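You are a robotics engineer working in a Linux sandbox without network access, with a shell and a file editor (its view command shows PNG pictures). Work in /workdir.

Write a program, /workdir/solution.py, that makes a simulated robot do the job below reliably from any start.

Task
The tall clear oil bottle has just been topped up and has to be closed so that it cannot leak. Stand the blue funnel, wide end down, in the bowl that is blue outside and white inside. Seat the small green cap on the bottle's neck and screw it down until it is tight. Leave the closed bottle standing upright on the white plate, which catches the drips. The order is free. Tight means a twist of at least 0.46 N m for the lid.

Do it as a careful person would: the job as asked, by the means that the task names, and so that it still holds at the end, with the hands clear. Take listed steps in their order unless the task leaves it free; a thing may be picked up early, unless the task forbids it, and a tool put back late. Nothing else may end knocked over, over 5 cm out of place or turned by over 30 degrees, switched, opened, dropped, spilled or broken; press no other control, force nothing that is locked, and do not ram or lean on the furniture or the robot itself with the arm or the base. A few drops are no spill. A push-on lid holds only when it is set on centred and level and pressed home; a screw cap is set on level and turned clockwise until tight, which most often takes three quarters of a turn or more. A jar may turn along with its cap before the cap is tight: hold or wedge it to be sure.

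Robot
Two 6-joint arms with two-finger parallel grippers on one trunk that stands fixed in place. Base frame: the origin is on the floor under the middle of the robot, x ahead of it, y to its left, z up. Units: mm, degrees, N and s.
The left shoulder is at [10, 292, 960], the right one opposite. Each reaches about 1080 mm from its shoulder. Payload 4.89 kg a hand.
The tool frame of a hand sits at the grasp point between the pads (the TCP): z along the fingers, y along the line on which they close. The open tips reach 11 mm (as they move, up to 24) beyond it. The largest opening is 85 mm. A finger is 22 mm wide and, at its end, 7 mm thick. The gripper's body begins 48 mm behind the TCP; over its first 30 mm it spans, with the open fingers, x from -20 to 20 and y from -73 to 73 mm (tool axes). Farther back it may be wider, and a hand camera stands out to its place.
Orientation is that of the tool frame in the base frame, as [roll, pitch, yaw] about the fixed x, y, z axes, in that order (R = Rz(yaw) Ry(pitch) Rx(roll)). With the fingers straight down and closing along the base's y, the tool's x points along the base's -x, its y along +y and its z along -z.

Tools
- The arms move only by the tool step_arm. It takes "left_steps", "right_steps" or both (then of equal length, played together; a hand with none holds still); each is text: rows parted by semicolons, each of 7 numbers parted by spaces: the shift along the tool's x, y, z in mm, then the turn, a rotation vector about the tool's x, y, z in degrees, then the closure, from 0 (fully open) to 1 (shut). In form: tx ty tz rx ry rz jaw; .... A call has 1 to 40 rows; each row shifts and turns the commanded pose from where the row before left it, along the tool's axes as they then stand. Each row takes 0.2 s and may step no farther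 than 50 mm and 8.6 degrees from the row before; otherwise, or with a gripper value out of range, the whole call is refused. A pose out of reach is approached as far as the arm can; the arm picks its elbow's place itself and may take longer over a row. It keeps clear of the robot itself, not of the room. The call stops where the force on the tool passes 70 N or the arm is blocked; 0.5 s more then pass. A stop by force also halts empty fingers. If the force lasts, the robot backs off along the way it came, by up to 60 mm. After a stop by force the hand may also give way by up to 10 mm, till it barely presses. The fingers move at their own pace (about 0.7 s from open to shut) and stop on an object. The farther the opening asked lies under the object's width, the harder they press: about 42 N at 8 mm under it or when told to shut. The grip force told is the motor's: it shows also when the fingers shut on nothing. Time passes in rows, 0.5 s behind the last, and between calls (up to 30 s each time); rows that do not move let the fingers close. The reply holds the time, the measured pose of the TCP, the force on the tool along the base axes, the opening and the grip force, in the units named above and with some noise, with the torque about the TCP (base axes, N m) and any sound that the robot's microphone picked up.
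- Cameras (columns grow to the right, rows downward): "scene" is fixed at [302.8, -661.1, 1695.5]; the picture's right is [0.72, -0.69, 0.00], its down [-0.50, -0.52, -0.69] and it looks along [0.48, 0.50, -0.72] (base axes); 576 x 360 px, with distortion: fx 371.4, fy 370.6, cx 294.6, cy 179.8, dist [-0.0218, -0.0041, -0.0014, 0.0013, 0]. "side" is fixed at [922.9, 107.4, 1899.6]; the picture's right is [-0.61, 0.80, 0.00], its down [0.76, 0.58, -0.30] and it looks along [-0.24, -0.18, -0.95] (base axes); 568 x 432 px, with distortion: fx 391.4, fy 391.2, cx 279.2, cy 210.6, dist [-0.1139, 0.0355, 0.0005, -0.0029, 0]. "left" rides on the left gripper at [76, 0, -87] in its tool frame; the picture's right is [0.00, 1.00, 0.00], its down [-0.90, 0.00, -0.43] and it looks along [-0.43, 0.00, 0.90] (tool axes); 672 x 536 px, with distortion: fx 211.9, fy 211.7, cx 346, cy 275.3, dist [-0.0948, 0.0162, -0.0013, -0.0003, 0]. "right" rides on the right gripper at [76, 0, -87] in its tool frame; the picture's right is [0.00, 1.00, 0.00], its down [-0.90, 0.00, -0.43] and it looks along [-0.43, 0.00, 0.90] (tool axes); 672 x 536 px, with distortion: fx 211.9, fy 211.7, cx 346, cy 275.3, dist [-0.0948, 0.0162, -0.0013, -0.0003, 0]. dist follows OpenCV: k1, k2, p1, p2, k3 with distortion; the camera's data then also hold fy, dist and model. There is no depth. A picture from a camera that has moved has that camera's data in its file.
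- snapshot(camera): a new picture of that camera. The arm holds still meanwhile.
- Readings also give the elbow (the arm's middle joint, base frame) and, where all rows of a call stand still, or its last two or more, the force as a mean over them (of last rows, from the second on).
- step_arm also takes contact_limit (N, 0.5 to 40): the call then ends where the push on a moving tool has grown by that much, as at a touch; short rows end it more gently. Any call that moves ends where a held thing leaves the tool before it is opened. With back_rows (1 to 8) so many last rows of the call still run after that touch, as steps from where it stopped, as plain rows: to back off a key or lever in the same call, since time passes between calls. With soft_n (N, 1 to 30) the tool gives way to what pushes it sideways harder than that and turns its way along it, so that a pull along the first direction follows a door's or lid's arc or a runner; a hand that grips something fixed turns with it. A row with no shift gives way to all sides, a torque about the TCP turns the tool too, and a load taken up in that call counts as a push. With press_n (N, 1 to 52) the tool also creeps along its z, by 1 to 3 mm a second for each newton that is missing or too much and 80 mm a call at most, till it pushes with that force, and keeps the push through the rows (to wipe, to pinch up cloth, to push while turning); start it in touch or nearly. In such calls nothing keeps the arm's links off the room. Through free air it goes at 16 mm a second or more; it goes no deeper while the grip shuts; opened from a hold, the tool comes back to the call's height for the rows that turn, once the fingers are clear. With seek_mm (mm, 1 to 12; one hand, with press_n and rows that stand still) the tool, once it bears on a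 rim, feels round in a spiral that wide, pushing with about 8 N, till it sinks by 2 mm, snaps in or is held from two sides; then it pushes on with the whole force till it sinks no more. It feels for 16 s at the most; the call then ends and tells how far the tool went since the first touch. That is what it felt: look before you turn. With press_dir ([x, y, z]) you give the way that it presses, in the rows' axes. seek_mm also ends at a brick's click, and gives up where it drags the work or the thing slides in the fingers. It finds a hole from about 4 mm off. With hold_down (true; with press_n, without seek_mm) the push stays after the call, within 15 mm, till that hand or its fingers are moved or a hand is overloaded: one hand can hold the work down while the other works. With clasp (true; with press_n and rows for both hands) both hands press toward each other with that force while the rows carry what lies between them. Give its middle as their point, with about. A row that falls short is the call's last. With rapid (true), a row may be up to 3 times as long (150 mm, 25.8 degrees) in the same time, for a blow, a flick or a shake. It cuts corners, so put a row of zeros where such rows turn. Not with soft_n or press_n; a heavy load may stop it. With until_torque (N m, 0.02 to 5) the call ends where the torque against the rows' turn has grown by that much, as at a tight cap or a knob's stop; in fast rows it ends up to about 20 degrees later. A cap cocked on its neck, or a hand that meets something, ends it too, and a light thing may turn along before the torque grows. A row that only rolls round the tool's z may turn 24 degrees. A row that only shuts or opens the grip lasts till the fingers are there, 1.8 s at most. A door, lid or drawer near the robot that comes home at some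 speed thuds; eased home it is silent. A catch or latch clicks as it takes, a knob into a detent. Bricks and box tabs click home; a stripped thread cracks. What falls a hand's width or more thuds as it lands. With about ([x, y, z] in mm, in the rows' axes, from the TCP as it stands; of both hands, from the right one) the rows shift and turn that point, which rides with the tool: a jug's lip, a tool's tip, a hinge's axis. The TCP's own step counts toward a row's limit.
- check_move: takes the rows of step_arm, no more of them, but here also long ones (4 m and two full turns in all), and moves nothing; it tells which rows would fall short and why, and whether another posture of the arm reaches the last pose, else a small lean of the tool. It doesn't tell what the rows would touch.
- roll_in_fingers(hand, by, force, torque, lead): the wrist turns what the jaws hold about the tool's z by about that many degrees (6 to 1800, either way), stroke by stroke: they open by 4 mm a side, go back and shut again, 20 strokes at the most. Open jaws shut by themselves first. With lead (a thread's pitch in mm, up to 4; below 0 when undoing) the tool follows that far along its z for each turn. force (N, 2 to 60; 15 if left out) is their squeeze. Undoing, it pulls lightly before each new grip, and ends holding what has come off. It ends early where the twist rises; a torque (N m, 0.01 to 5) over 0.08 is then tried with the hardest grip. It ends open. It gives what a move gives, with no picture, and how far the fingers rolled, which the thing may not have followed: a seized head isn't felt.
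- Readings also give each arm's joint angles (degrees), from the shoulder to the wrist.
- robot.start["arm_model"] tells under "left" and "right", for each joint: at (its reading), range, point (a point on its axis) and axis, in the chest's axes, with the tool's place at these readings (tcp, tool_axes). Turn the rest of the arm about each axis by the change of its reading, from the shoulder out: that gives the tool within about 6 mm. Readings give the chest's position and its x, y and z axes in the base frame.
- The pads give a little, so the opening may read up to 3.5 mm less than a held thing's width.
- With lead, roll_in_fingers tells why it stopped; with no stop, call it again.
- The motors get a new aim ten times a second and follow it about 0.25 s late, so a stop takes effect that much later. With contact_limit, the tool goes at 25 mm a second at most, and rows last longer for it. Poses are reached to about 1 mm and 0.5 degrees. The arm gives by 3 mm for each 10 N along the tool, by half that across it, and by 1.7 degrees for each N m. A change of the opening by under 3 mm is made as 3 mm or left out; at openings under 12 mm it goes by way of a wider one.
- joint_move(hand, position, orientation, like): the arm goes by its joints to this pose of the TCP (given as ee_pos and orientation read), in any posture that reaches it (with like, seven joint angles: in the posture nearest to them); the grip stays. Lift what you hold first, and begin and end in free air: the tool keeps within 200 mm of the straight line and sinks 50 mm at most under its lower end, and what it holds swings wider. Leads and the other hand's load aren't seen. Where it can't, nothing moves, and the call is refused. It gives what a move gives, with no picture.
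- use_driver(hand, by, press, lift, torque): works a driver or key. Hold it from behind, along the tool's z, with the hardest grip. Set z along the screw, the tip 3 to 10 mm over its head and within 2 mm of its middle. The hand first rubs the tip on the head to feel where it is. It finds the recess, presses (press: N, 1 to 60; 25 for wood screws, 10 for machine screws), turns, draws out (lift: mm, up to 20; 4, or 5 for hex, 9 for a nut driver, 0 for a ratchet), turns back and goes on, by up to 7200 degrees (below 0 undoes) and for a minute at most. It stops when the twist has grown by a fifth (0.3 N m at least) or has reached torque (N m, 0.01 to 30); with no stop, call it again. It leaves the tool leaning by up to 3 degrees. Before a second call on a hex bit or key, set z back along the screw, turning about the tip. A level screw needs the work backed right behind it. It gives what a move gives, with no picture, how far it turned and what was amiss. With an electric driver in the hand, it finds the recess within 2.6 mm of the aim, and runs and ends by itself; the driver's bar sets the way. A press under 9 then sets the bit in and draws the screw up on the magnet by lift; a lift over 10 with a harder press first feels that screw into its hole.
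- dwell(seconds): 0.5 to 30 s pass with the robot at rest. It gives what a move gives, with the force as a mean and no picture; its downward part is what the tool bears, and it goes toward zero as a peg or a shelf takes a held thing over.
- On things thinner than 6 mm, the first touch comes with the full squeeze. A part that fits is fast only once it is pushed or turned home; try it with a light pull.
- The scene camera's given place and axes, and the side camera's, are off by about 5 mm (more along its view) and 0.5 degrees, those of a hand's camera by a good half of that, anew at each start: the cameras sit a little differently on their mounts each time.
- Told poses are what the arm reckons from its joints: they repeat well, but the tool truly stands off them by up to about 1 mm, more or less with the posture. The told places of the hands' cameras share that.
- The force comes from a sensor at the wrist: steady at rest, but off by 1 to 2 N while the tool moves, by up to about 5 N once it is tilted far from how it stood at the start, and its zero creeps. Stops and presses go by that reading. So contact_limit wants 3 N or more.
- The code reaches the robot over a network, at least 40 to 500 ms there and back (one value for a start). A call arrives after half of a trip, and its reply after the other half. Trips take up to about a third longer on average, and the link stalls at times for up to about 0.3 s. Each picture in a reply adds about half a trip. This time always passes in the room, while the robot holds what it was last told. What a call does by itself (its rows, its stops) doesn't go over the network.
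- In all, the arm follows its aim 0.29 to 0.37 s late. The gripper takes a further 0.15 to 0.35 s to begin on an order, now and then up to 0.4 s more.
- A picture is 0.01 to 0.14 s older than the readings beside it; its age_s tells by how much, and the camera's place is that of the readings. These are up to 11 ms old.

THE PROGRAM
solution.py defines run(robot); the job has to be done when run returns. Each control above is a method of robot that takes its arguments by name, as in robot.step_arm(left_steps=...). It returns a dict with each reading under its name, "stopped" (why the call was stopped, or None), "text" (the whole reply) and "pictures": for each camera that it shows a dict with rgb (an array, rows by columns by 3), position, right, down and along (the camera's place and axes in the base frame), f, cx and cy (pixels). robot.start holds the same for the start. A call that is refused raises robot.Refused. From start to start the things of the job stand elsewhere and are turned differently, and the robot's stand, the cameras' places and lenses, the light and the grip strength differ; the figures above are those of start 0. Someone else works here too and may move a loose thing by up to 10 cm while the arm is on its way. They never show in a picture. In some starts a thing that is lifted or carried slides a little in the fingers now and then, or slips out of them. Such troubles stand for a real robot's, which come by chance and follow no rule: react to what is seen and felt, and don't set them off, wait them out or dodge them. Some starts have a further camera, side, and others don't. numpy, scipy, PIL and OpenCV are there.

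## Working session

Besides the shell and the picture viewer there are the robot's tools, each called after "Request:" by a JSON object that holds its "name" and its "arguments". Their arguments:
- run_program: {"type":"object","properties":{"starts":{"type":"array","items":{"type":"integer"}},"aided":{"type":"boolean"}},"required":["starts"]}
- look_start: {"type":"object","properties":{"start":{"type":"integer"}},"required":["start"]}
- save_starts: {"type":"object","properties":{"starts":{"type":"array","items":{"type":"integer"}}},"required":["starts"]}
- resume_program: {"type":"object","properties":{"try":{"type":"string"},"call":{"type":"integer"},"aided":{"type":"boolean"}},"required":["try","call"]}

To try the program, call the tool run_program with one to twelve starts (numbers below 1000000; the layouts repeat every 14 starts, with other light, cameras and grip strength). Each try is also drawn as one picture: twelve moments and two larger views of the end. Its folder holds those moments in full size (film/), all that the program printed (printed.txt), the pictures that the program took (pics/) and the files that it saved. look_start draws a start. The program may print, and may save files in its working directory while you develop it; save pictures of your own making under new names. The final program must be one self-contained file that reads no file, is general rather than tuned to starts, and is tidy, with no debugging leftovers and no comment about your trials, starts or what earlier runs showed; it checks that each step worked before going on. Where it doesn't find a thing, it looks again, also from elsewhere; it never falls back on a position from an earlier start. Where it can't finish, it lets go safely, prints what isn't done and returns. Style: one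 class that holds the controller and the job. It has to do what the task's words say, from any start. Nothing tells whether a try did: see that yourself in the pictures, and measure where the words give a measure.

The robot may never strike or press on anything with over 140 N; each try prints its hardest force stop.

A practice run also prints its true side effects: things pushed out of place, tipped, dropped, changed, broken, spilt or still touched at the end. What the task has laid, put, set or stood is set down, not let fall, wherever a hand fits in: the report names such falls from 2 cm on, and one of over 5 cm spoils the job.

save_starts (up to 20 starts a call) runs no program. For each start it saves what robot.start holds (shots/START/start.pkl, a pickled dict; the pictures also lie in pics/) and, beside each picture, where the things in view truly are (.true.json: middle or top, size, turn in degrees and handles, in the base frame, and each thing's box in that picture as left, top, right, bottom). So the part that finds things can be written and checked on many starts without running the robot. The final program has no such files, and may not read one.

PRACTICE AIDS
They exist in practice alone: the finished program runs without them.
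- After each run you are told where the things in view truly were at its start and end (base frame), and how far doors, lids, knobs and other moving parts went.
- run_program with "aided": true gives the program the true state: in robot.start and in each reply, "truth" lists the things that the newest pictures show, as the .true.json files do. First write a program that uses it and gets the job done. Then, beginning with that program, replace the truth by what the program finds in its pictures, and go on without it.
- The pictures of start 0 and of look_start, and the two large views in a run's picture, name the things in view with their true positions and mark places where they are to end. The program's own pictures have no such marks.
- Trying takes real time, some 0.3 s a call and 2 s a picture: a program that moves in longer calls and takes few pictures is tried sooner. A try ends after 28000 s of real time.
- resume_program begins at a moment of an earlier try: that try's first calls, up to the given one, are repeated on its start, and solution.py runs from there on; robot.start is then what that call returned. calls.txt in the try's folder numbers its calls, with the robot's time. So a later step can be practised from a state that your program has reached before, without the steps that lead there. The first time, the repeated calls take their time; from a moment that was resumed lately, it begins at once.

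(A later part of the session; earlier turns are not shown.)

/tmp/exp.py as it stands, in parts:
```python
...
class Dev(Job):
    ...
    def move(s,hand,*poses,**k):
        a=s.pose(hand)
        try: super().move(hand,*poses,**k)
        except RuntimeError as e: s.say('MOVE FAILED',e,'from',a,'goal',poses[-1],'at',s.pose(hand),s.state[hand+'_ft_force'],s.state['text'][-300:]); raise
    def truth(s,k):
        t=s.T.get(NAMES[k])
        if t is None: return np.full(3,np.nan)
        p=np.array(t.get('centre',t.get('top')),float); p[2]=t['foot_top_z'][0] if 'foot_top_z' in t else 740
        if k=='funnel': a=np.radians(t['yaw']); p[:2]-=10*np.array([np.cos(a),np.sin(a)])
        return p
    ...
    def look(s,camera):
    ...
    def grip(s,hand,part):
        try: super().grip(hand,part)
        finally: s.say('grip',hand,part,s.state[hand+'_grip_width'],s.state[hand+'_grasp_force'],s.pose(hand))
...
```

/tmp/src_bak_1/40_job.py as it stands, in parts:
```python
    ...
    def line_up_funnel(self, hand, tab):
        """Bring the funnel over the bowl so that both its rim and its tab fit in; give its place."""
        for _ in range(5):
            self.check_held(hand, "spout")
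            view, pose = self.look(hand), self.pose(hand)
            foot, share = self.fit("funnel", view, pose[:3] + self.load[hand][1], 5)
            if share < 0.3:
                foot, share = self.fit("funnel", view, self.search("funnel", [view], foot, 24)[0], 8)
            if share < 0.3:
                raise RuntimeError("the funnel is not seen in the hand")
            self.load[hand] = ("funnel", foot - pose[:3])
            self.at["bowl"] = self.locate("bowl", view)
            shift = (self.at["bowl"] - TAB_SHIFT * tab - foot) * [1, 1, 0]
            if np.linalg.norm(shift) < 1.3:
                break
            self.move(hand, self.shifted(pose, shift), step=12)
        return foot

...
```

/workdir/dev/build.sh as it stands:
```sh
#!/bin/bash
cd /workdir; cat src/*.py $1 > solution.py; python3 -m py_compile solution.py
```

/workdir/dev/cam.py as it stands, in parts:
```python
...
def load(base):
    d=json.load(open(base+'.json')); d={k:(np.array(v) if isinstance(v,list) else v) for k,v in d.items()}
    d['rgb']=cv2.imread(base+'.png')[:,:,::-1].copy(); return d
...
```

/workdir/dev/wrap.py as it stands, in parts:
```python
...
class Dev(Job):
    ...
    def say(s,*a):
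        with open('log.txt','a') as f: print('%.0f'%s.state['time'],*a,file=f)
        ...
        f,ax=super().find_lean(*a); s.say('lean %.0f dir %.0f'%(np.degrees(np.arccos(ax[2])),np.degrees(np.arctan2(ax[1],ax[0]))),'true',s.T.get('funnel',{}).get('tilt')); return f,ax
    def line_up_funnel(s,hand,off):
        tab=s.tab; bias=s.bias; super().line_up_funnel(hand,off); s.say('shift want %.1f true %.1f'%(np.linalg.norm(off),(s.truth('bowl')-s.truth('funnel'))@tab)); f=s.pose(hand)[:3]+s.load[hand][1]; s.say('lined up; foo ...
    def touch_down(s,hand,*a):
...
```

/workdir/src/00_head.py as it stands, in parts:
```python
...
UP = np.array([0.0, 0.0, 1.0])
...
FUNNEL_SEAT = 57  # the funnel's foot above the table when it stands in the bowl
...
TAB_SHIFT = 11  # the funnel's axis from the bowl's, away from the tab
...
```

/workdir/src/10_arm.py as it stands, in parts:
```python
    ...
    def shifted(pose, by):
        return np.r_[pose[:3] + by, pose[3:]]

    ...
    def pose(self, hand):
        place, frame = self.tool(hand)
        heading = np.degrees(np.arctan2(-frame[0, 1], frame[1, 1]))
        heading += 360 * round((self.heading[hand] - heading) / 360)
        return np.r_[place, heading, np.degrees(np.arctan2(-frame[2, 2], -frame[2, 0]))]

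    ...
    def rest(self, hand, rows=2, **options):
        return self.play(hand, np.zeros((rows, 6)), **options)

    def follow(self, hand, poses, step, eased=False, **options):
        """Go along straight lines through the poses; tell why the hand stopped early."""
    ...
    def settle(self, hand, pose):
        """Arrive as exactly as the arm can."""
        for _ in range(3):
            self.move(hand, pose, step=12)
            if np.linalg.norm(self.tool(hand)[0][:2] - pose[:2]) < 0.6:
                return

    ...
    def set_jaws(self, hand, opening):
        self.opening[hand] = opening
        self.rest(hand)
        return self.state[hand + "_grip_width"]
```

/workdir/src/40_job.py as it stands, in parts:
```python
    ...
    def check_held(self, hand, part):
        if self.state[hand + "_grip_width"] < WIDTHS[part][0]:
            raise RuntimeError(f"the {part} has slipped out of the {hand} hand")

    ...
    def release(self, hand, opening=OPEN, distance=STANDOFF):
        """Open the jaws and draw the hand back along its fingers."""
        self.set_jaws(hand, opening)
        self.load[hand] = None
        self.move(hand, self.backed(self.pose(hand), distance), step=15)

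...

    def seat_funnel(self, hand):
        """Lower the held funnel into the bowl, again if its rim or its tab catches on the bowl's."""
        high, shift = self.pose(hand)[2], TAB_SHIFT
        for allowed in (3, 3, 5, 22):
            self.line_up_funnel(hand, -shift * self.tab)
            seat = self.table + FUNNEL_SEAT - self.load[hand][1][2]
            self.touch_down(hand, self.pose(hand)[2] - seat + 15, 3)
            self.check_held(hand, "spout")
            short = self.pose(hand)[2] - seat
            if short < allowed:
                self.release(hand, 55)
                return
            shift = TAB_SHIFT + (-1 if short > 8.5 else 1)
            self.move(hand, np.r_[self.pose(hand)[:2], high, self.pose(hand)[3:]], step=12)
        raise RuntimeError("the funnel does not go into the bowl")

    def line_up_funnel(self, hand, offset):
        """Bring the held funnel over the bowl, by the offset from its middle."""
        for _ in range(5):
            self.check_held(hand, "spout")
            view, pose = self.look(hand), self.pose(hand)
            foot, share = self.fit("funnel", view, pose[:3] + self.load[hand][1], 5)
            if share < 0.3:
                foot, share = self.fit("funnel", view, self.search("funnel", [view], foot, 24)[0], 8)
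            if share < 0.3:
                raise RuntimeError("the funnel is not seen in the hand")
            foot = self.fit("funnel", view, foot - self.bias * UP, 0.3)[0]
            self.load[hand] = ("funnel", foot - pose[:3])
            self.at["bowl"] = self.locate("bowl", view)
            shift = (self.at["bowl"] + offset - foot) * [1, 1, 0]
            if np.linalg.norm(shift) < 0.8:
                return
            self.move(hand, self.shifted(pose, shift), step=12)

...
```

Request:
{"name": "resume_program", "arguments": {"try": "runs/017_start59", "call": 52, "aided": true}}

```text
start 59: the program ran to its end; ended at 368 s after 159 calls; force stops 0; side effects: funnel tipped; picture: runs/021_start59/film.png
truly, at the start (base frame, mm): funnel middle [706.0, 126.0, 802.0], turned -135.0 degrees; glaze bowl top [769.0, 452.0, 748.0], turned 136.0 degrees; sunflower oil bottle middle [862.0, 87.0, 876.0], turned -70.0 degrees; plate top [694.0, -437.0, 746.0], turned -138.0 degrees; lid middle [680.0, -150.0, 749.0], turned -90.0 degrees
truly, at the end (base frame, mm): funnel middle [752.0, 504.0, 824.0], turned -135.0 degrees; glaze bowl top [769.0, 451.0, 748.0], turned 137.0 degrees; sunflower oil bottle middle [862.0, 87.0, 876.0], turned -70.0 degrees; plate top [694.0, -437.0, 746.0], turned -138.0 degrees
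.0 tilt None
250 touch left [766.4 448.6 907.8  76.   74.9] True [-1.0, 0.5, -0.7]
251 shift want 0.0 true 0.0
251 lined up; foot err [ 0.3 -0.2  8.8] offset [  0.2  -1.5 -91.4] bias 0.0 tab 0 funnel:[765.7 447.8 846. ] yaw -100.0 tilt 2 bowl:[769. 451. 740.] yaw 136.0 tilt None
257 touch left [766.6 449.  907.4  75.9  75. ] True [-0.8, 0.1, 0.4]
260 shift want 0.0 true 0.0
260 lined up; foot err [ 0.6 -0.6  8.2] offset [  0.3  -1.9 -91.5] bias 0.0 tab 0 funnel:[766.7 448.8 846. ] yaw -100.0 tilt 2 bowl:[769. 451. 740.] yaw 136.0 tilt None
266 touch left [766.9 450.2 901.9  75.9  75. ] True [-0.7, 0.0, -0.9]
269 shift want 0.0 true 0.0
269 lined up; foot err [-0.3 -6.   8.8] offset [ -0.6  -7.4 -91.6] bias 0.0 tab 0 funnel:[767.2 453.9 846. ] yaw -97.0 tilt 3 bowl:[769. 451. 740.] yaw 136.0 tilt None
275 touch left [767.9 455.9 897.3  76.   75.1] True [-0.9, 1.0, 1.1]
283 lean 34 dir 80 true 33
283 survey plate[-2.7 -6. ] bowl[-1.2 -0.6] bottle[-9.5  1.5] funnel[ -8.6 -36.9] cap[-1.5 -4.2] missing [] on neck False | funnel:[769.5 466.  746. ] yaw -93.0 tilt 33 bottle tilt 0
292 lean 36 dir 82 true 33
300 grip left spout 18.9 33.5 [771.7 485.  859.8  81.5 110.6]
308 shift want 0.0 true 0.0
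308 lined up; foot err [ 0.  -0.5  9.5] offset [  0.8  -1.4 -91.5] bias 0.0 tab 0 funnel:[766.7 449.  844. ] yaw -94.0 tilt 2 bowl:[768. 451. 740.] yaw 136.0 tilt None
316 touch left [766.1 449.7 884.9  81.6  75.2] True [-1.5, 0.6, 1.0]
324 lean 67 dir 80 true 70
324 survey plate[-2.7 -6. ] bowl[-2.5  0.2] bottle[-8.5  1.5] funnel[-10.4 -60.1] cap[-1.5 -2.7] missing [] on neck False | funnel:[780.9 520.8 740. ] yaw -78.0 tilt 70 bottle tilt 0
332 lean 75 dir 80 true 70
334 !! left ['left hand out of reach, approached as far as the arm can: row 1 (row 1: joint 3 at its end (1 is at the shoulder); short by 4.0 mm and 2.0 degrees)']
342 grip left spout 17.9 33.7 [787.  554.2 832.4  80.  149.9]
349 shift want 0.0 true 0.0
349 lined up; foot err [ 0.9  3.3 15.4] offset [  1.    2.6 -97.6] bias 0.0 tab 0 funnel:[765.8 445.  833. ] yaw -89.0 tilt 6 bowl:[769. 451. 740.] yaw 136.0 tilt None
356 touch left [765.9 445.5 893.6  79.8  75.2] True [-1.3, 0.8, 0.5]
364 lean 70 dir -31 true 79
364 survey plate[-2.7 -6. ] bowl[-2.2  0.5] bottle[-8.  1.] funnel[-4.9 -4.3] cap[-1.5 -2.7] missing [] on neck False | funnel:[759.1 511.1 733. ] yaw -135.0 tilt 79 bottle tilt 0
Not done: the funnel leans in the bowl; the bottle is not closed tight; the bottle does not stand on the plate.
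cpu 27
```

```bash
cd /workdir && sed -i 's/self.touch_down(hand, self.pose(hand)\[2\] - seat + 15, 3)/self.touch_down(hand, self.pose(hand)[2] - seat + 7, 3)/' src/40_job.py && cp dev/wrap.py /tmp/exp.py && cat >> /tmp/exp.py <<'EOF'
Dev.close_bottle=lambda s: False
Dev.say=lambda s,*a: print('%.0f'%s.state['time'],*a) if 'locate' not in str(a[0]) else None
def run(robot):
    j=Dev(robot); a=np.radians(-109); j.tab=np.array([np.cos(a),np.sin(a),0]); j.bias=7; j.run()
EOF
dev/build.sh /tmp/exp.py; grep -E "round|lean|grip" runs/021_start59/printed.txt | head -8
```

```text
94 lean 33 dir 67 true 30
113 lean 34 dir 67 true 30
124 lean 33 dir 67 true 30
134 lean 32 dir 68 true 30
152 round left cap err [-0.   0.3  0.7] mount [-0.8 -1.1  0. ]
170 round right plate err [0.3 0.  0.7] mount [1.  0.8 0.6]
177 lean 34 dir 70 true 30
186 grip left spout 18.9 34.4 [779.6 484.5 860.8  69.7 108.2]
```

Request:
{"name": "resume_program", "arguments": {"try": "runs/017_start59", "call": 52, "aided": true}}

```text
start 59: the program ran to its end; ended at 209 s after 70 calls; force stops 0; side effects: none; picture: runs/022_start59/film.png
truly, at the start (base frame, mm): funnel middle [706.0, 126.0, 802.0], turned -135.0 degrees; glaze bowl top [769.0, 452.0, 748.0], turned 136.0 degrees; sunflower oil bottle middle [862.0, 87.0, 876.0], turned -70.0 degrees; plate top [694.0, -437.0, 746.0], turned -138.0 degrees; lid middle [680.0, -150.0, 749.0], turned -90.0 degrees
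truly, at the end (base frame, mm): funnel middle [767.0, 447.0, 858.0], turned -106.0 degrees; sunflower oil bottle middle [862.0, 87.0, 876.0], turned -70.0 degrees; plate top [694.0, -437.0, 746.0], turned -138.0 degrees
94 lean 33 dir 67 true 30
94 survey plate[-4. -1.] bowl[nan nan] bottle[-12.   2.] funnel[-16.6 -31.2] cap[nan nan] missing [] on neck False | funnel:[774.8 464.6 748. ] yaw -106.0 tilt 30 bottle tilt 0
109 table 740.6
114 lean 33 dir 67 true 30
114 survey plate[-1. -7.] bowl[nan nan] bottle[-8.   1.5] funnel[-14.9 -30. ] cap[nan nan] missing [] on neck False | funnel:[774.8 464.6 748. ] yaw -106.0 tilt 30 bottle tilt 0
Setback: the bowl is not where it was.
120 SETBACK the bowl is not where it was | {'left': None, 'right': None} {'left': 85.1, 'right': 40.5} ['cap:[nan nan nan] yaw None tilt None', 'funnel:[774.8 464.6 748. ] yaw -106.0 tilt 30', 'bottle:[862.  87. 740.] yaw -70.0 tilt 0']
124 lean 33 dir 67 true 30
124 survey plate[-1. -7.] bowl[nan nan] bottle[-2.5  6. ] funnel[-15.8 -30. ] cap[nan nan] missing [] on neck False | funnel:[774.8 464.6 748. ] yaw -106.0 tilt 30 bottle tilt 0
Setback: the funnel is not where it was.
131 SETBACK the funnel is not where it was | {'left': None, 'right': None} {'left': 85.1, 'right': 40.5} ['cap:[nan nan nan] yaw None tilt None', 'funnel:[774.8 464.6 748. ] yaw -106.0 tilt 30', 'bottle:[862.  87. 740.] yaw -70.0 tilt 0']
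135 lean 34 dir 67 true 30
135 survey plate[-1. -7.] bowl[nan nan] bottle[-8.  2.] funnel[-16.4 -30.1] cap[nan nan] missing [] on neck False | funnel:[774.8 464.6 748. ] yaw -106.0 tilt 30 bottle tilt 0
153 round left cap err [0.1 0.3 0.6] mount [-0.7 -1.  -0. ]
171 round right plate err [ 0.1 -0.1  0.6] mount [1.5 0.6 0.2]
179 lean 33 dir 70 true 30
188 grip left spout 18.9 34.1 [779.1 483.5 861.7  69.6 108.5]
193 shift want 11.0 true nan
193 lined up; foot err [2.8 3.9 4.1] offset [  10.    19.5 -127.2] bias 7.0 tab -109 funnel:[768.8 455.6 814. ] yaw -106.0 tilt 4 bowl:[nan nan nan] yaw None tilt None
197 touch left [762.2 440.  920.2  69.6  74.9] True [-0.3, 0.8, 1.0]
205 lean 4 dir -119 true 5
205 survey plate[-2.9 -6.1] bowl[nan nan] bottle[-10.    1.5] funnel[-0.2  5.8] cap[-2.9 -2.7] missing [] on neck False | funnel:[769.8 456.6 788. ] yaw -106.0 tilt 5 bottle tilt 0
Not done: the bottle is not closed tight; the bottle does not stand on the plate.
```

Request:
{"name": "resume_program", "arguments": {"try": "runs/020_start59", "call": 55, "aided": true}}

```text
start 59: the program ran to its end; ended at 646 s after 317 calls; force stops 0; side effects: funnel was let fall 2 cm into its place; picture: runs/023_start59/film.png
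truly, at the start (base frame, mm): funnel middle [706.0, 126.0, 802.0], turned -135.0 degrees; glaze bowl top [769.0, 452.0, 748.0], turned 136.0 degrees; sunflower oil bottle middle [862.0, 87.0, 876.0], turned -70.0 degrees; plate top [694.0, -437.0, 746.0], turned -138.0 degrees; lid middle [680.0, -150.0, 749.0], turned -90.0 degrees
truly, at the end (base frame, mm): funnel middle [754.0, 461.0, 838.0], turned -130.0 degrees; glaze bowl top [754.0, 456.0, 748.0], turned 143.0 degrees; sunflower oil bottle middle [862.0, 87.0, 876.0], turned -70.0 degrees; plate top [694.0, -437.0, 746.0], turned -138.0 degrees; cereal bowl middle [754.0, 456.0, 774.0], turned 143.0 degrees; sugar bag middle [1016.0, 442.0, 766.0], turned -70.0 degrees; salt bag middle [1019.0, 293.0, 756.0], turned -80.0 degrees; salt bag middle [1037.0, 195.0, 756.0], turned -62.0 degrees
ey plate[ 0.1 -3. ] bowl[-3.3  2.9] bottle[-5.5  6. ] cap[-2.  -1.5] funnel[ 8.3 34.8] missing [] on neck False | funnel:[755.6 450.7 748. ] yaw -105.0 tilt 36 bottle tilt 0
522 lean 37 dir -107 true 36
530 grip left spout 18.9 33.4 [746.8 427.  870.6  72.6  38.1]
535 shift want 11.0 true 5.6
535 lined up; foot err [-0.4  2.1 -9.3] offset [   0.1    3.9 -106.6] bias 7.0 tab -109 funnel:[758.8 460.6 848. ] yaw -106.0 tilt 0 bowl:[758. 455. 740.] yaw 141.0 tilt None
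541 touch left [758.9 458.8 902.3  72.5  75. ] True [-1.0, -0.5, -0.8]
549 lean 34 dir 71 true 30
549 survey plate[ 0.1 -3. ] bowl[-5.5  0.2] bottle[-8.   2.5] cap[-2.  -1.5] funnel[-16.7 -38.5] missing [] on neck False | funnel:[761.6 469.7 749. ] yaw -105.0 tilt 30 bottle tilt 0
556 lean 32 dir 75 true 30
565 grip left spout 18.9 34.6 [762.7 484.1 861.   75.4 106.4]
570 shift want 11.0 true 4.9
570 lined up; foot err [-0.6  2.7 -9.7] offset [  -0.3    4.  -105.5] bias 7.0 tab -109 funnel:[757.6 459.7 849. ] yaw -105.0 tilt 0 bowl:[756. 455. 740.] yaw 142.0 tilt None
576 touch left [757.8 459.  896.5  75.3  75. ] False [-0.8, 0.5, 2.0]
584 lean 36 dir 71 true 32
584 survey plate[ 0.1 -3. ] bowl[-5.5  0.3] bottle[-7.5  2. ] cap[-2.  -1.5] funnel[-17.8 -40.6] missing [] on neck False | funnel:[760.1 469.5 747. ] yaw -108.0 tilt 32 bottle tilt 0
591 lean 34 dir 75 true 32
600 grip left spout 18.9 33.1 [762.3 485.2 859.9  75.2 108.6]
Setback: the funnel is not seen in the hand.
603 SETBACK the funnel is not seen in the hand | {'left': ('funnel', array([  -0.,   -0., -105.])), 'right': None} {'left': 16.3, 'right': 84.9} ['cap:[ 680. -150.  740.] yaw -90.0 tilt 0', 'funnel:[756.1 477.5 793. ] yaw -108.0 tilt 26', 'bottle:[862.  87. 740.] yaw -70.0 tilt 0']
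608 touch left [750.5 455.9 927.3  75.1  75.1] True [-0.5, -0.1, 0.4]
616 lean 36 dir -112 true 31
616 survey plate[-2.9 -3. ] bowl[-3.5 -0.7] bottle[-7.5  1.5] cap[-2.  -1.5] funnel[ 8.4 31.3] missing [] on neck False | funnel:[753.8 453.3 748. ] yaw -133.0 tilt 31 bottle tilt 0
623 lean 32 dir -109 true 31
632 grip left spout 18.4 33.4 [745.3 433.5 877.9  71.   43.3]
636 shift want 11.0 true 4.9
636 lined up; foot err [-0.5  2.2 -8.3] offset [   0.6    3.5 -107.1] bias 7.0 tab -109 funnel:[755.4 460.7 847. ] yaw -130.0 tilt 1 bowl:[754. 456. 740.] yaw 143.0 tilt None
642 touch left [754.3 459.8 902.9  70.8  75.3] True [-1.2, 0.8, -0.5]
Not done: the funnel leans in the bowl; the bottle is not closed tight; the bottle does not stand on the plate.
```

```bash
cd /workdir && sed '/^def run(robot)/,$d' dev/wrap.py > /tmp/exp.py; cat >> /tmp/exp.py <<'EOF'
def run(robot):
    j=Dev(robot); h='left'; j.heading[h]=3; j.opening={'left':0,'right':85}; j.table=740
    j.say=lambda *a: None
    def rel():
        j.look(h); f,b=j.truth('funnel'),j.truth('bowl'); t=j.T['funnel']; a=np.radians(t['yaw']); tab=np.array([np.cos(a),np.sin(a),0]); side=np.cross(UP,tab)
        return f,b,tab,side,f"along {-(f-b)@tab:.1f} across {(f-b)@side:.1f} foot {f[2]-740:.0f} mid {t.get('centre')[2]} tilt {t['tilt']} yaw {t['yaw']} bowl {b[:2]}"
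    for along,across,dz in ((11,0,0),(6,0,0),(16,0,0),(7,2,3),(15,-2,-3),(7,-2,-3),(15,2,3),(5,0,0),(17,0,0),(11,0,-3)):
        f,b,tab,side,s=rel()
        j.settle(h,j.shifted(j.pose(h),(b-along*tab+across*side-f)*[1,1,0]))
        f=rel()[0]; seat=j.shifted(j.pose(h),(740+57+dz-f[2])*UP)
        print('---',along,across,dz,rel()[-1])
        j.move(h,j.shifted(seat,16*UP),step=8)
        hs=np.arange(15,3,-0.8)
        way=[j.shifted(seat,x*UP+(-1)**i*min(4.5,x-3)*tab) for i,x in enumerate(hs)]+[j.shifted(seat,-7*UP)]
        t0=j.state['time']; r=j.follow(h,way,2.4,contact_limit=4); print('touch',bool(r),'short %.1f'%(j.pose(h)[2]-seat[2]),'%.0fs'%(j.state['time']-t0),j.state[h+'_ft_force'],rel()[-1])
        j.set_jaws(h,55); j.rest(h,4); print('open ',rel()[-1])
        if j.T['funnel']['tilt']>10: break
        j.move(h,np.r_[j.truth('funnel')[:2],j.truth('funnel')[2]+106,j.pose(h)[3:]],step=5)
        j.grip(h,'spout'); j.move(h,j.shifted(j.pose(h),22*UP),step=8)
EOF
dev/build.sh /tmp/exp.py
```

```text
(no output)
```

Request:
{"name": "resume_program", "arguments": {"try": "runs/017_start59", "call": 47, "aided": true}}

```text
start 59: the program ran to its end; ended at 176 s after 59 calls; force stops 0; side effects: funnel is still touched; picture: runs/024_start59/film.png
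truly, at the start (base frame, mm): funnel middle [706.0, 126.0, 802.0], turned -135.0 degrees; glaze bowl top [769.0, 452.0, 748.0], turned 136.0 degrees; sunflower oil bottle middle [862.0, 87.0, 876.0], turned -70.0 degrees; plate top [694.0, -437.0, 746.0], turned -138.0 degrees; lid middle [680.0, -150.0, 749.0], turned -90.0 degrees
truly, at the end (base frame, mm): funnel middle [769.0, 458.0, 856.0], turned -103.0 degrees; glaze bowl top [768.0, 451.0, 748.0], turned 135.0 degrees; sunflower oil bottle middle [862.0, 87.0, 876.0], turned -70.0 degrees; plate top [694.0, -437.0, 746.0], turned -138.0 degrees; cereal bowl middle [768.0, 451.0, 774.0], turned 135.0 degrees; sugar bag middle [1016.0, 442.0, 766.0], turned -70.0 degrees; salt bag middle [1019.0, 293.0, 756.0], turned -80.0 degrees; egg middle [1139.0, 377.0, 784.0], turned 95.0 degrees; salt bag middle [1037.0, 195.0, 756.0], turned -62.0 degrees; egg middle [1170.0, 410.0, 764.0], turned 100.0 degrees; egg tub middle [1166.0, 377.0, 768.0], turned -90.0 degrees; egg middle [1164.0, 343.0, 765.0], turned 78.0 degrees; clear plastic tub middle [1139.0, 255.0, 770.0], turned -90.0 degrees
--- 11 0 0 along 11.0 across -0.3 foot 100 mid 903.0 tilt 0 yaw -106.0 bowl [769. 452.]
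touch True short -0.4 13s [1.0, 0.3, 1.3] along 11.0 across -0.3 foot 57 mid 859.0 tilt 0 yaw -106.0 bowl [769. 452.]
open  along 11.0 across -0.3 foot 57 mid 859.0 tilt 0 yaw -106.0 bowl [769. 452.]
--- 6 0 0 along 5.6 across -0.8 foot 78 mid 881.0 tilt 0 yaw -106.0 bowl [769. 452.]
touch True short -0.4 13s [0.9, 0.8, 0.4] along 10.0 across -0.0 foot 56 mid 859.0 tilt 1 yaw -105.0 bowl [767. 448.]
open  along 11.0 across -0.3 foot 56 mid 860.0 tilt 1 yaw -105.0 bowl [767. 447.]
--- 16 0 0 along 16.3 across 0.4 foot 78 mid 881.0 tilt 1 yaw -105.0 bowl [767. 447.]
touch True short -1.9 14s [0.4, -0.9, 0.1] along 11.5 across 1.7 foot 54 mid 859.0 tilt 1 yaw -105.0 bowl [767. 451.]
open  along 11.5 across 1.7 foot 55 mid 859.0 tilt 1 yaw -105.0 bowl [767. 451.]
--- 7 2 3 along 7.1 across 0.8 foot 76 mid 881.0 tilt 1 yaw -105.0 bowl [767. 451.]
touch True short -1.4 13s [0.6, -0.2, 1.6] along 5.9 across 0.1 foot 55 mid 864.0 tilt 4 yaw -105.0 bowl [767. 451.]
open  along 17.0 across -0.6 foot 39 mid 856.0 tilt 12 yaw -103.0 bowl [768. 451.]
```

```bash
cd /workdir && python3 - <<'EOF'
s=open('/tmp/exp.py').read()
s=s.replace("((11,0,0),(6,0,0),(16,0,0),(7,2,3),(15,-2,-3),(7,-2,-3),(15,2,3),(5,0,0),(17,0,0),(11,0,-3))","((7,2,3),(15,-2,-3),(7,-2,-3),(15,2,3),(11,0,-3),(11,0,3),(6,0,0),(16,0,0),(8,0,5),(14,0,-5),(5,0,0))")
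s=s.replace("hs=np.arange(15,3,-0.8)","hs=np.arange(14,0,-1.0)").replace("min(4.5,x-3)","4.5").replace("+[j.shifted(seat,-7*UP)]","+[seat,j.shifted(seat,-7*UP)]")
open('/tmp/exp.py','w').write(s)
EOF
dev/build.sh /tmp/exp.py
```

```text
(no output)
```

Request:
{"name": "resume_program", "arguments": {"try": "runs/017_start59", "call": 47, "aided": true}}

```text
start 59: the program ran to its end; ended at 174 s after 57 calls; force stops 0; side effects: funnel is still touched; picture: runs/025_start59/film.png
truly, at the start (base frame, mm): funnel middle [706.0, 126.0, 802.0], turned -135.0 degrees; glaze bowl top [769.0, 452.0, 748.0], turned 136.0 degrees; sunflower oil bottle middle [862.0, 87.0, 876.0], turned -70.0 degrees; plate top [694.0, -437.0, 746.0], turned -138.0 degrees; lid middle [680.0, -150.0, 749.0], turned -90.0 degrees
truly, at the end (base frame, mm): funnel middle [762.0, 448.0, 855.0], turned -103.0 degrees; glaze bowl top [764.0, 455.0, 748.0], turned 135.0 degrees; sunflower oil bottle middle [862.0, 87.0, 876.0], turned -70.0 degrees; plate top [694.0, -437.0, 746.0], turned -138.0 degrees; cereal bowl middle [764.0, 455.0, 774.0], turned 135.0 degrees; sugar bag middle [1016.0, 442.0, 766.0], turned -70.0 degrees; salt bag middle [1019.0, 293.0, 756.0], turned -80.0 degrees; egg middle [1139.0, 377.0, 784.0], turned 95.0 degrees; salt bag middle [1037.0, 195.0, 756.0], turned -62.0 degrees; egg middle [1170.0, 410.0, 764.0], turned 100.0 degrees; egg tub middle [1166.0, 377.0, 768.0], turned -90.0 degrees; egg middle [1164.0, 343.0, 765.0], turned 78.0 degrees; clear plastic tub middle [1139.0, 255.0, 770.0], turned -90.0 degrees
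--- 7 2 3 along 7.4 across 1.8 foot 100 mid 902.0 tilt 0 yaw -106.0 bowl [769. 452.]
touch True short -3.3 14s [0.1, 1.0, 0.7] along 9.3 across 1.2 foot 56 mid 859.0 tilt 0 yaw -106.0 bowl [768. 450.]
open  along 10.3 across 1.0 foot 56 mid 859.0 tilt 0 yaw -106.0 bowl [768. 449.]
--- 15 -2 -3 along 15.5 across -2.6 foot 76 mid 881.0 tilt 1 yaw -106.0 bowl [768. 449.]
touch True short 0.4 13s [1.0, 1.1, 0.8] along 10.0 across 0.0 foot 55 mid 859.0 tilt 1 yaw -106.0 bowl [766. 456.]
open  along 9.7 across -1.0 foot 54 mid 859.0 tilt 1 yaw -105.0 bowl [766. 455.]
--- 7 -2 -3 along 7.6 across -1.4 foot 76 mid 881.0 tilt 2 yaw -105.0 bowl [766. 455.]
touch True short -0.6 13s [1.1, 0.2, 0.7] along 9.0 across 0.3 foot 54 mid 859.0 tilt 2 yaw -105.0 bowl [764. 455.]
open  along 9.3 across 1.2 foot 53 mid 859.0 tilt 2 yaw -105.0 bowl [764. 455.]
--- 15 2 3 along 14.9 across 2.8 foot 74 mid 880.0 tilt 2 yaw -105.0 bowl [764. 455.]
touch True short 1.5 13s [0.1, -0.5, 1.8] along 13.9 across 3.2 foot 61 mid 867.0 tilt 3 yaw -104.0 bowl [764. 455.]
open  along 2.7 across -0.4 foot 34 mid 855.0 tilt 13 yaw -103.0 bowl [764. 455.]
```

```bash
cd /workdir && python3 - <<'EOF'
def between(path, a, b, new):
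    s=open(path).read(); i=s.index(a); j=s.index(b,i)
    open(path,'w').write(s[:i]+new+s[j:])
def sub(path, old, new):
    s=open(path).read()
    assert s.count(old)==1, (path, old[:60], s.count(old))
    open(path,'w').write(s.replace(old,new))
J='src/40_job.py'
between(J,'    def seat_funnel(','    def line_up_funnel(','''    def seat_funnel(self, hand):
        """Lower the held funnel into the bowl, swaying so that neither its rim nor its tab catches."""
        high = self.pose(hand)[2]
        for allowed in (4, 4, 22):
            self.line_up_funnel(hand)
            pose = self.pose(hand)
            seat = np.r_[pose[:2], self.table + FUNNEL_SEAT - self.load[hand][1][2], pose[3:]]
            sways = [self.shifted(seat, height * UP + (-1) ** height * 4.5 * self.tab) for height in range(14, 0, -1)]
            self.follow(hand, [*sways, seat, self.shifted(seat, -7 * UP)], 2.4, contact_limit=4)
            self.check_held(hand, "spout")
            if self.pose(hand)[2] - seat[2] < allowed:
                self.release(hand, 55)
                return
            self.move(hand, np.r_[self.pose(hand)[:2], high, pose[3:]], step=12)
        raise RuntimeError("the funnel does not go into the bowl")

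''')
sub(J,'''    def line_up_funnel(self, hand, offset):
        """Bring the held funnel over the bowl, by the offset from its middle."""''','''    def line_up_funnel(self, hand):
        """Bring the held funnel over the bowl so that both its rim and its tab fit in."""''')
sub(J,'(self.at["bowl"] + offset - foot)','(self.at["bowl"] - TAB_SHIFT * self.tab - foot)')
sub(J,'np.linalg.norm(shift) < 0.8','np.linalg.norm(shift) < 1')
sub('dev/wrap.py','''    def line_up_funnel(s,hand,off):
        tab=s.tab; bias=s.bias; super().line_up_funnel(hand,off); s.say('shift want %.1f true %.1f'%(np.linalg.norm(off),(s.truth('bowl')-s.truth('funnel'))@tab));''','''    def release(s,hand,*a,**k):
        s.say('release',hand,s.pose(hand),s.load[hand],s.state[hand+'_ft_force']); super().release(hand,*a,**k)
    def line_up_funnel(s,hand):
        tab=s.tab; bias=s.bias; super().line_up_funnel(hand); s.say('shift true %.1f'%((s.truth('bowl')-s.truth('funnel'))@tab));''')
EOF
dev/build.sh dev/wrap.py
```

```text
(no output)
```

Request:
{"name": "run_program", "arguments": {"starts": [57,59,67,68,69,70,71,72,73,74,75,76], "aided": true}}

```text
start 57: the program ran to its end; ended at 277 s after 156 calls; force stops 0; side effects: none; picture: runs/026_start57/film.png
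truly, at the start (base frame, mm): funnel middle [783.0, 73.0, 802.0], turned -5.0 degrees; glaze bowl top [751.0, 285.0, 748.0], turned -165.0 degrees; sunflower oil bottle middle [919.0, 63.0, 876.0], turned 170.0 degrees; plate top [817.0, -424.0, 746.0], turned 56.0 degrees
truly, at the end (base frame, mm): funnel middle [752.0, 282.0, 860.0], turned 5.0 degrees; glaze bowl top [751.0, 285.0, 748.0], turned -160.0 degrees; sunflower oil bottle middle [822.0, -424.0, 883.0], turned 122.0 degrees; plate top [817.0, -424.0, 746.0], turned 56.0 degrees; lid middle [822.0, -424.0, 1014.0], turned 79.0 degrees
The cap is tight at 0.66 N m, after 268 degrees.
The job is done.
cpu 15

start 59: the program ran to its end; ended at 287 s after 156 calls; force stops 0; side effects: none; picture: runs/026_start59/film.png
truly, at the start (base frame, mm): funnel middle [706.0, 126.0, 802.0], turned -135.0 degrees; glaze bowl top [769.0, 452.0, 748.0], turned 136.0 degrees; sunflower oil bottle middle [862.0, 87.0, 876.0], turned -70.0 degrees; plate top [694.0, -437.0, 746.0], turned -138.0 degrees; lid middle [680.0, -150.0, 749.0], turned -90.0 degrees
truly, at the end (base frame, mm): funnel middle [766.0, 452.0, 859.0], turned -106.0 degrees; glaze bowl top [767.0, 452.0, 748.0], turned 135.0 degrees; sunflower oil bottle middle [693.0, -436.0, 883.0], turned -118.0 degrees; plate top [694.0, -437.0, 746.0], turned -138.0 degrees; lid middle [693.0, -436.0, 1014.0], turned 133.0 degrees
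The cap is tight at 0.72 N m, after 281 degrees.
The job is done.
cpu 15

start 67: the program ran to its end; ended at 301 s after 162 calls; force stops 0; side effects: none; picture: runs/026_start67/film.png
truly, at the start (base frame, mm): funnel middle [686.0, 58.0, 802.0], turned 122.0 degrees; glaze bowl top [688.0, 398.0, 748.0], turned 29.0 degrees; sunflower oil bottle middle [832.0, 72.0, 876.0], turned 76.0 degrees; plate top [738.0, -491.0, 746.0], turned 125.0 degrees
truly, at the end (base frame, mm): funnel middle [688.0, 396.0, 859.0], turned 154.0 degrees; glaze bowl top [689.0, 398.0, 748.0], turned 32.0 degrees; sunflower oil bottle middle [738.0, -493.0, 883.0], turned 28.0 degrees; plate top [738.0, -491.0, 746.0], turned 125.0 degrees; lid middle [738.0, -493.0, 1014.0], turned 141.0 degrees
The cap is tight at 0.56 N m, after 269 degrees.
The job is done.
cpu 14

start 68: the program ran to its end; ended at 372 s after 197 calls; force stops 0; side effects: none; picture: runs/026_start68/film.png
truly, at the start (base frame, mm): funnel middle [775.0, 76.0, 802.0], turned 43.0 degrees; glaze bowl top [872.0, 363.0, 748.0], turned 163.0 degrees; sunflower oil bottle middle [962.0, -38.0, 876.0], turned -47.0 degrees; plate top [899.0, -481.0, 746.0], turned -9.0 degrees
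truly, at the end (base frame, mm): funnel middle [869.0, 361.0, 859.0], turned 65.0 degrees; glaze bowl top [870.0, 361.0, 748.0], turned 165.0 degrees; sunflower oil bottle middle [902.0, -482.0, 883.0], turned -69.0 degrees; plate top [899.0, -481.0, 746.0], turned -9.0 degrees
The cap is tight at 0.73 N m, after 268 degrees.
The job is done.
cpu 19

start 69: the program ran to its end; ended at 252 s after 135 calls; force stops 0; side effects: none; picture: runs/026_start69/film.png
truly, at the start (base frame, mm): funnel middle [929.0, -58.0, 802.0], turned 3.0 degrees; glaze bowl top [739.0, 243.0, 748.0], turned -140.0 degrees; sunflower oil bottle middle [793.0, -92.0, 876.0], turned 6.0 degrees; plate top [799.0, -407.0, 746.0], turned -176.0 degrees
truly, at the end (base frame, mm): funnel middle [735.0, 243.0, 859.0], turned 18.0 degrees; glaze bowl top [736.0, 242.0, 748.0], turned -141.0 degrees; sunflower oil bottle middle [798.0, -409.0, 883.0], turned -24.0 degrees; plate top [799.0, -407.0, 746.0], turned -176.0 degrees; lid middle [798.0, -409.0, 1014.0], turned 111.0 degrees
The cap is tight at 0.70 N m, after 279 degrees.
The job is done.
cpu 11

start 70: the program ran to its end; ended at 306 s after 156 calls; force stops 0; side effects: none; picture: runs/026_start70/film.png
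truly, at the start (base frame, mm): funnel middle [743.0, -54.0, 802.0], turned -180.0 degrees; glaze bowl top [869.0, 254.0, 748.0], turned -9.0 degrees; sunflower oil bottle middle [890.0, 46.0, 876.0], turned -94.0 degrees; plate top [758.0, -462.0, 746.0], turned 70.0 degrees
truly, at the end (base frame, mm): funnel middle [868.0, 254.0, 859.0], turned -149.0 degrees; glaze bowl top [868.0, 254.0, 748.0], turned -9.0 degrees; sunflower oil bottle middle [757.0, -464.0, 883.0], turned -143.0 degrees; plate top [758.0, -462.0, 746.0], turned 70.0 degrees; lid middle [757.0, -464.0, 1014.0], turned 134.0 degrees
The cap is tight at 0.67 N m, after 280 degrees.
The job is done.
cpu 15

start 71: the program ran to its end; ended at 342 s after 161 calls; force stops 0; side effects: none; picture: runs/026_start71/film.png
truly, at the start (base frame, mm): funnel middle [783.0, 73.0, 802.0], turned -5.0 degrees; glaze bowl top [751.0, 285.0, 748.0], turned -165.0 degrees; sunflower oil bottle middle [919.0, 63.0, 876.0], turned 170.0 degrees; plate top [817.0, -424.0, 746.0], turned 56.0 degrees
truly, at the end (base frame, mm): funnel middle [749.0, 285.0, 859.0], turned 10.0 degrees; glaze bowl top [749.0, 284.0, 748.0], turned -168.0 degrees; sunflower oil bottle middle [817.0, -423.0, 883.0], turned 119.0 degrees; plate top [817.0, -424.0, 746.0], turned 56.0 degrees; lid middle [817.0, -423.0, 1014.0], turned 71.0 degrees
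The cap is tight at 0.72 N m, after 278 degrees.
The job is done.
cpu 15

start 72: the program ran to its end; ended at 294 s after 160 calls; force stops 0; side effects: none; picture: runs/026_start72/film.png
truly, at the start (base frame, mm): funnel middle [620.0, -63.0, 802.0], turned 102.0 degrees; glaze bowl top [608.0, 287.0, 748.0], turned 175.0 degrees; sunflower oil bottle middle [872.0, 70.0, 876.0], turned 32.0 degrees; plate top [766.0, -416.0, 746.0], turned -21.0 degrees
truly, at the end (base frame, mm): funnel middle [607.0, 287.0, 861.0], turned 126.0 degrees; glaze bowl top [607.0, 287.0, 748.0], turned 178.0 degrees; sunflower oil bottle middle [763.0, -416.0, 883.0], turned -13.0 degrees; plate top [766.0, -416.0, 746.0], turned -21.0 degrees; lid middle [763.0, -416.0, 1014.0], turned 152.0 degrees
The cap is tight at 0.67 N m, after 266 degrees.
The job is done.
cpu 15

start 73: the program ran to its end; ended at 347 s after 162 calls; force stops 0; side effects: none; picture: runs/026_start73/film.png
truly, at the start (base frame, mm): funnel middle [706.0, 126.0, 802.0], turned -135.0 degrees; glaze bowl top [769.0, 452.0, 748.0], turned 136.0 degrees; sunflower oil bottle middle [862.0, 87.0, 876.0], turned -70.0 degrees; plate top [694.0, -437.0, 746.0], turned -138.0 degrees
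truly, at the end (base frame, mm): funnel middle [769.0, 453.0, 859.0], turned -103.0 degrees; glaze bowl top [768.0, 453.0, 748.0], turned 137.0 degrees; sunflower oil bottle middle [694.0, -434.0, 883.0], turned -118.0 degrees; plate top [694.0, -437.0, 746.0], turned -138.0 degrees; lid middle [694.0, -434.0, 1014.0], turned 133.0 degrees
Setback: the funnel has moved.
The cap is tight at 0.68 N m, after 272 degrees.
The job is done.
cpu 17

start 74: the program ran to its end; ended at 285 s after 159 calls; force stops 0; side effects: none; picture: runs/026_start74/film.png
truly, at the start (base frame, mm): funnel middle [889.0, 150.0, 802.0], turned -20.0 degrees; glaze bowl top [690.0, 261.0, 748.0], turned -121.0 degrees; sunflower oil bottle middle [640.0, -75.0, 876.0], turned -68.0 degrees; plate top [828.0, -480.0, 746.0], turned -125.0 degrees
truly, at the end (base frame, mm): funnel middle [688.0, 262.0, 859.0], turned -20.0 degrees; glaze bowl top [688.0, 262.0, 748.0], turned -121.0 degrees; sunflower oil bottle middle [825.0, -485.0, 883.0], turned -108.0 degrees; plate top [828.0, -480.0, 746.0], turned -125.0 degrees; lid middle [825.0, -485.0, 1014.0], turned 39.0 degrees
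The cap is tight at 0.70 N m, after 269 degrees.
The job is done.
cpu 16

start 75: the program ran to its end; ended at 320 s after 161 calls; force stops 0; side effects: none; picture: runs/026_start75/film.png
truly, at the start (base frame, mm): funnel middle [920.0, 130.0, 802.0], turned 55.0 degrees; glaze bowl top [787.0, 363.0, 748.0], turned -119.0 degrees; sunflower oil bottle middle [915.0, -54.0, 876.0], turned 23.0 degrees; plate top [760.0, -599.0, 746.0], turned -115.0 degrees
truly, at the end (base frame, mm): funnel middle [785.0, 361.0, 861.0], turned 70.0 degrees; glaze bowl top [784.0, 361.0, 748.0], turned -118.0 degrees; sunflower oil bottle middle [761.0, -596.0, 883.0], turned -18.0 degrees; plate top [760.0, -599.0, 746.0], turned -115.0 degrees; lid middle [761.0, -596.0, 1014.0], turned 63.0 degrees
The cap is tight at 0.68 N m, after 268 degrees.
The job is done.
cpu 15

start 76: the program ran to its end; ended at 372 s after 159 calls; force stops 0; side effects: none; picture: runs/026_start76/film.png
truly, at the start (base frame, mm): funnel middle [725.0, 198.0, 802.0], turned 159.0 degrees; glaze bowl top [799.0, 424.0, 748.0], turned 125.0 degrees; sunflower oil bottle middle [943.0, -47.0, 876.0], turned -80.0 degrees; plate top [859.0, -355.0, 746.0], turned -150.0 degrees
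truly, at the end (base frame, mm): funnel middle [799.0, 424.0, 861.0], turned 179.0 degrees; glaze bowl top [799.0, 424.0, 748.0], turned 124.0 degrees; sunflower oil bottle middle [855.0, -359.0, 883.0], turned -97.0 degrees; plate top [859.0, -355.0, 746.0], turned -150.0 degrees; lid middle [855.0, -359.0, 1014.0], turned 93.0 degrees
The cap is tight at 0.66 N m, after 261 degrees.
The job is done.
cpu 16
```

```bash
cd /workdir && for d in runs/026_*; do echo "== $d"; grep -E "shift true|release left.*funnel|cap in hand|press |^[0-9]+ touch right .* (89|90)\.[0-9]*\]|SETBACK|!!|FAILED" $d/log.txt | cut -c1-130; grep lean $d/log.txt | tail -1; done
```

```text
== runs/026_start57
80 shift true 10.5
93 release left [742.6 280.2 931.3 -11.3  75.2] ('funnel', array([  -1.4,    1.3, -135.3])) [-0.8, 0.2, 1.3]
155 cap in hand 26.1 true [-0.  -1.  24.4] 0
188 cap in hand 26.2 true [ 0.4 -0.2 24.7] 0
196 press {'press_n': 9} [ 763.5  -33.2 1026.   186.4   90. ] [-3.6, 0.3, 9.7]
273 lean 1 dir -103 true 1
== runs/026_start59
80 shift true 9.7
96 release left [767.3 462.3 902.8   2.8  75.2] ('funnel', array([   0.9,   -0.2, -106.5])) [0.9, -0.1, 0.7]
155 cap in hand 23.4 true [ 0.7  0.7 25.3] 0
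188 cap in hand 24.1 true [ 0.2  0.3 25.1] 0
193 touch right [ 779.   -51.4 1026.6  184.3   90.1] True [0.4, 1.9, -0.4]
196 press {'press_n': 9} [ 779.4  -51.6 1026.7  184.2   90.1] [-2.4, 2.3, 9.1]
284 lean 3 dir 51 true 0
== runs/026_start67
85 shift true 9.1
101 release left [696.3 392.4 903.3  -1.8  74.8] ('funnel', array([   2. ,    0.7, -106.8])) [1.5, 0.0, 1.4]
165 cap in hand 25.4 true [ 1.3 -0.6 25.6] 0
199 cap in hand 25.6 true [ 1.   0.5 24.5] 1
206 touch right [ 767.7  -33.5 1037.2  186.1   90.2] True [0.2, 0.3, 0.9]
209 press {'press_n': 9} [ 767.   -32.7 1025.7  186.1   90.4] [-2.3, 0.7, 9.2]
297 lean 0 dir 99 true 1
== runs/026_start68
85 shift true 10.9
101 release left [864.6 352.6 901.9  -4.2  74.6] ('funnel', array([   1. ,   -0.4, -106.1])) [-0.4, -1.3, 0.9]
226 cap in hand 27.6 true [ 0.3  1.4 25.4] 0
262 cap in hand 18.7 true [ 0.4 -1.1 14.9] 0
271 press {'press_n': 9} [ 858.4 -290.3 1028.3  166.7   90. ] [-1.9, 0.2, 9.1]
277 !! right ['the right tool went since the first touch: [-2.5, 0.5, -11.3]', 'stopped in row 8 (right hand): it sank and bears a
277 press {'press_n': 9, 'seek_mm': 4} [ 855.7 -290.  1017.1  166.7   90.5] [0.5, -0.6, 1.4]
368 lean 2 dir -131 true 0
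== runs/026_start69
79 cap in hand 26.3 true [ 0.6 -0.9 25.3] 0
112 cap in hand 26.2 true [ 1.4  0.8 25.1] 0
118 touch right [ 792.2  -91.  1026.6  181.3   89.9] True [0.5, 1.6, 0.0]
120 press {'press_n': 9} [ 792.1  -90.9 1026.5  181.3   90. ] [-0.5, 1.6, 7.8]
226 shift true 11.9
242 release left [726.5 239.5 901.1 -15.   61.9] ('funnel', array([   0.9,   -0.4, -105.6])) [-1.5, -0.5, -0.1]
249 lean 2 dir 103 true 0
== runs/026_start70
89 shift true 9.5
103 release left [873.6 259.4 925.1 -11.7  74.6] ('funnel', array([   3.1,   -0.4, -128.4])) [1.8, 0.1, 0.1]
169 cap in hand 24.6 true [ 0.3  0.3 24.6] 0
204 cap in hand 25.3 true [-0.1  0.  24.6] 1
211 touch right [ 786.1  -58.1 1026.1  183.8   90.1] True [-0.2, -0.9, 0.1]
213 press {'press_n': 9} [ 786.2  -57.9 1026.1  183.8   90.2] [-0.8, -1.5, 9.4]
302 lean 2 dir 178 true 1
== runs/026_start71
99 shift true 12.0
115 release left [736.4 284.5 901.7 -10.8  74.8] ('funnel', array([   2.7,   -1. , -106.7])) [-1.8, 0.7, 1.2]
190 cap in hand 24.6 true [ 0.6 -0.  24.1] 0
230 cap in hand 24.5 true [-0.7  1.1 23.7] 0
237 touch right [ 762.8  -34.1 1025.4  186.    89.8] True [-0.3, 0.4, -0.1]
239 press {'press_n': 9} [ 762.6  -34.2 1025.4  186.4   90. ] [0.1, 0.9, 8.9]
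337 lean 2 dir 64 true 1
== runs/026_start72
82 shift true 10.6
97 release left [612.7 279.  904.2 -13.8  74.8] ('funnel', array([   1.2,   -0.8, -106.1])) [0.0, -1.1, -0.2]
157 cap in hand 18.5 true [ 0.4 -0.4 25.2] 0
191 cap in hand 13.0 true [ 0.8  0.3 18.3] 0
197 touch right [ 771.7  -55.1 1019.9  184.7   90.1] True [-0.3, 0.3, 0.6]
199 press {'press_n': 9} [ 771.4  -55.  1019.9  184.6   90.1] [-0.3, -0.2, 7.7]
290 lean 1 dir 132 true 1
== runs/026_start73
78 SETBACK the funnel has moved | {'left': None, 'right': None} {'left': 55.1, 'right': 85.1} ['cap:[ 680. -150.  740.] yaw -90.0 
111 shift true 10.0
128 release left [771.8 462.3 902.3   2.8  75.3] ('funnel', array([   0.9,    0.7, -106.6])) [0.2, 1.0, 2.0]
199 cap in hand 23.0 true [ 0.   0.4 24.3] 0
237 cap in hand 24.9 true [ 0.2  0.3 24.6] 0
246 touch right [ 759.5  -22.4 1025.7  187.2   89.7] True [-1.4, -0.5, 0.0]
248 press {'press_n': 9} [ 759.7  -22.2 1025.7  187.2   89.8] [-3.1, -2.1, 8.5]
341 lean 1 dir 173 true 0
== runs/026_start74
76 shift true 10.9
91 release left [677.1 265.8 903.  -14.6  75. ] ('funnel', array([   1.1,   -0.8, -106. ])) [0.3, 0.5, 0.7]
149 cap in hand 26.1 true [-0.6  0.4 25.6] 0
183 cap in hand 21.1 true [ 0.  -0.4 21. ] 1
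190 touch right [ 641.6   -0.4 1022.4  191.7   90.1] True [-0.3, 0.2, 1.4]
192 press {'press_n': 9} [ 641.4   -0.4 1022.3  191.7   90.2] [-1.3, -0.1, 10.3]
281 lean 1 dir -8 true 1
== runs/026_start75
88 shift true 11.3
103 release left [779.  351.5 910.1  -4.4  74.8] ('funnel', array([   1.6,   -0.1, -112.8])) [0.7, -0.9, 1.7]
169 cap in hand 29.1 true [ 0.8  0.6 24.8] 0
204 cap in hand 28.5 true [ 1.2  0.4 23.7] 0
212 press {'press_n': 9} [ 786.3  -79.1 1036.2  182.4   90.1] [0.9, 0.7, 9.8]
218 !! right ['the right tool went since the first touch: [-2.9, 1.1, -11.3]', 'stopped in row 8 (right hand): it sank and bears a
218 press {'press_n': 9, 'seek_mm': 4} [ 783.4  -78.  1025.   182.4   90.4] [0.0, 0.7, 1.1]
316 lean 0 dir -23 true 1
== runs/026_start76
101 shift true 10.0
118 release left [808.1 423.7 902.3   0.8  74.6] ('funnel', array([   1.2,   -0.5, -105.8])) [0.5, -1.5, 1.2]
198 cap in hand 24.0 true [ 0.7  0.1 24.6] 0
239 cap in hand 24.0 true [ 0.8  0.3 24.2] 0
246 touch right [ 769.5  -27.  1037.7  186.6   90.2] True [0.9, -0.1, 0.7]
249 press {'press_n': 9} [ 769.4  -26.9 1037.5  186.6   90.3] [0.7, -0.4, 9.4]
267 !! right ['the right tool went since the first touch: [-1.7, 0.7, 0.3]']
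267 press {'press_n': 9, 'seek_mm': 4} [ 766.9  -26.1 1026.5  188.4   90.5] [2.2, -1.9, 8.5]
367 lean 2 dir -145 true 1
```

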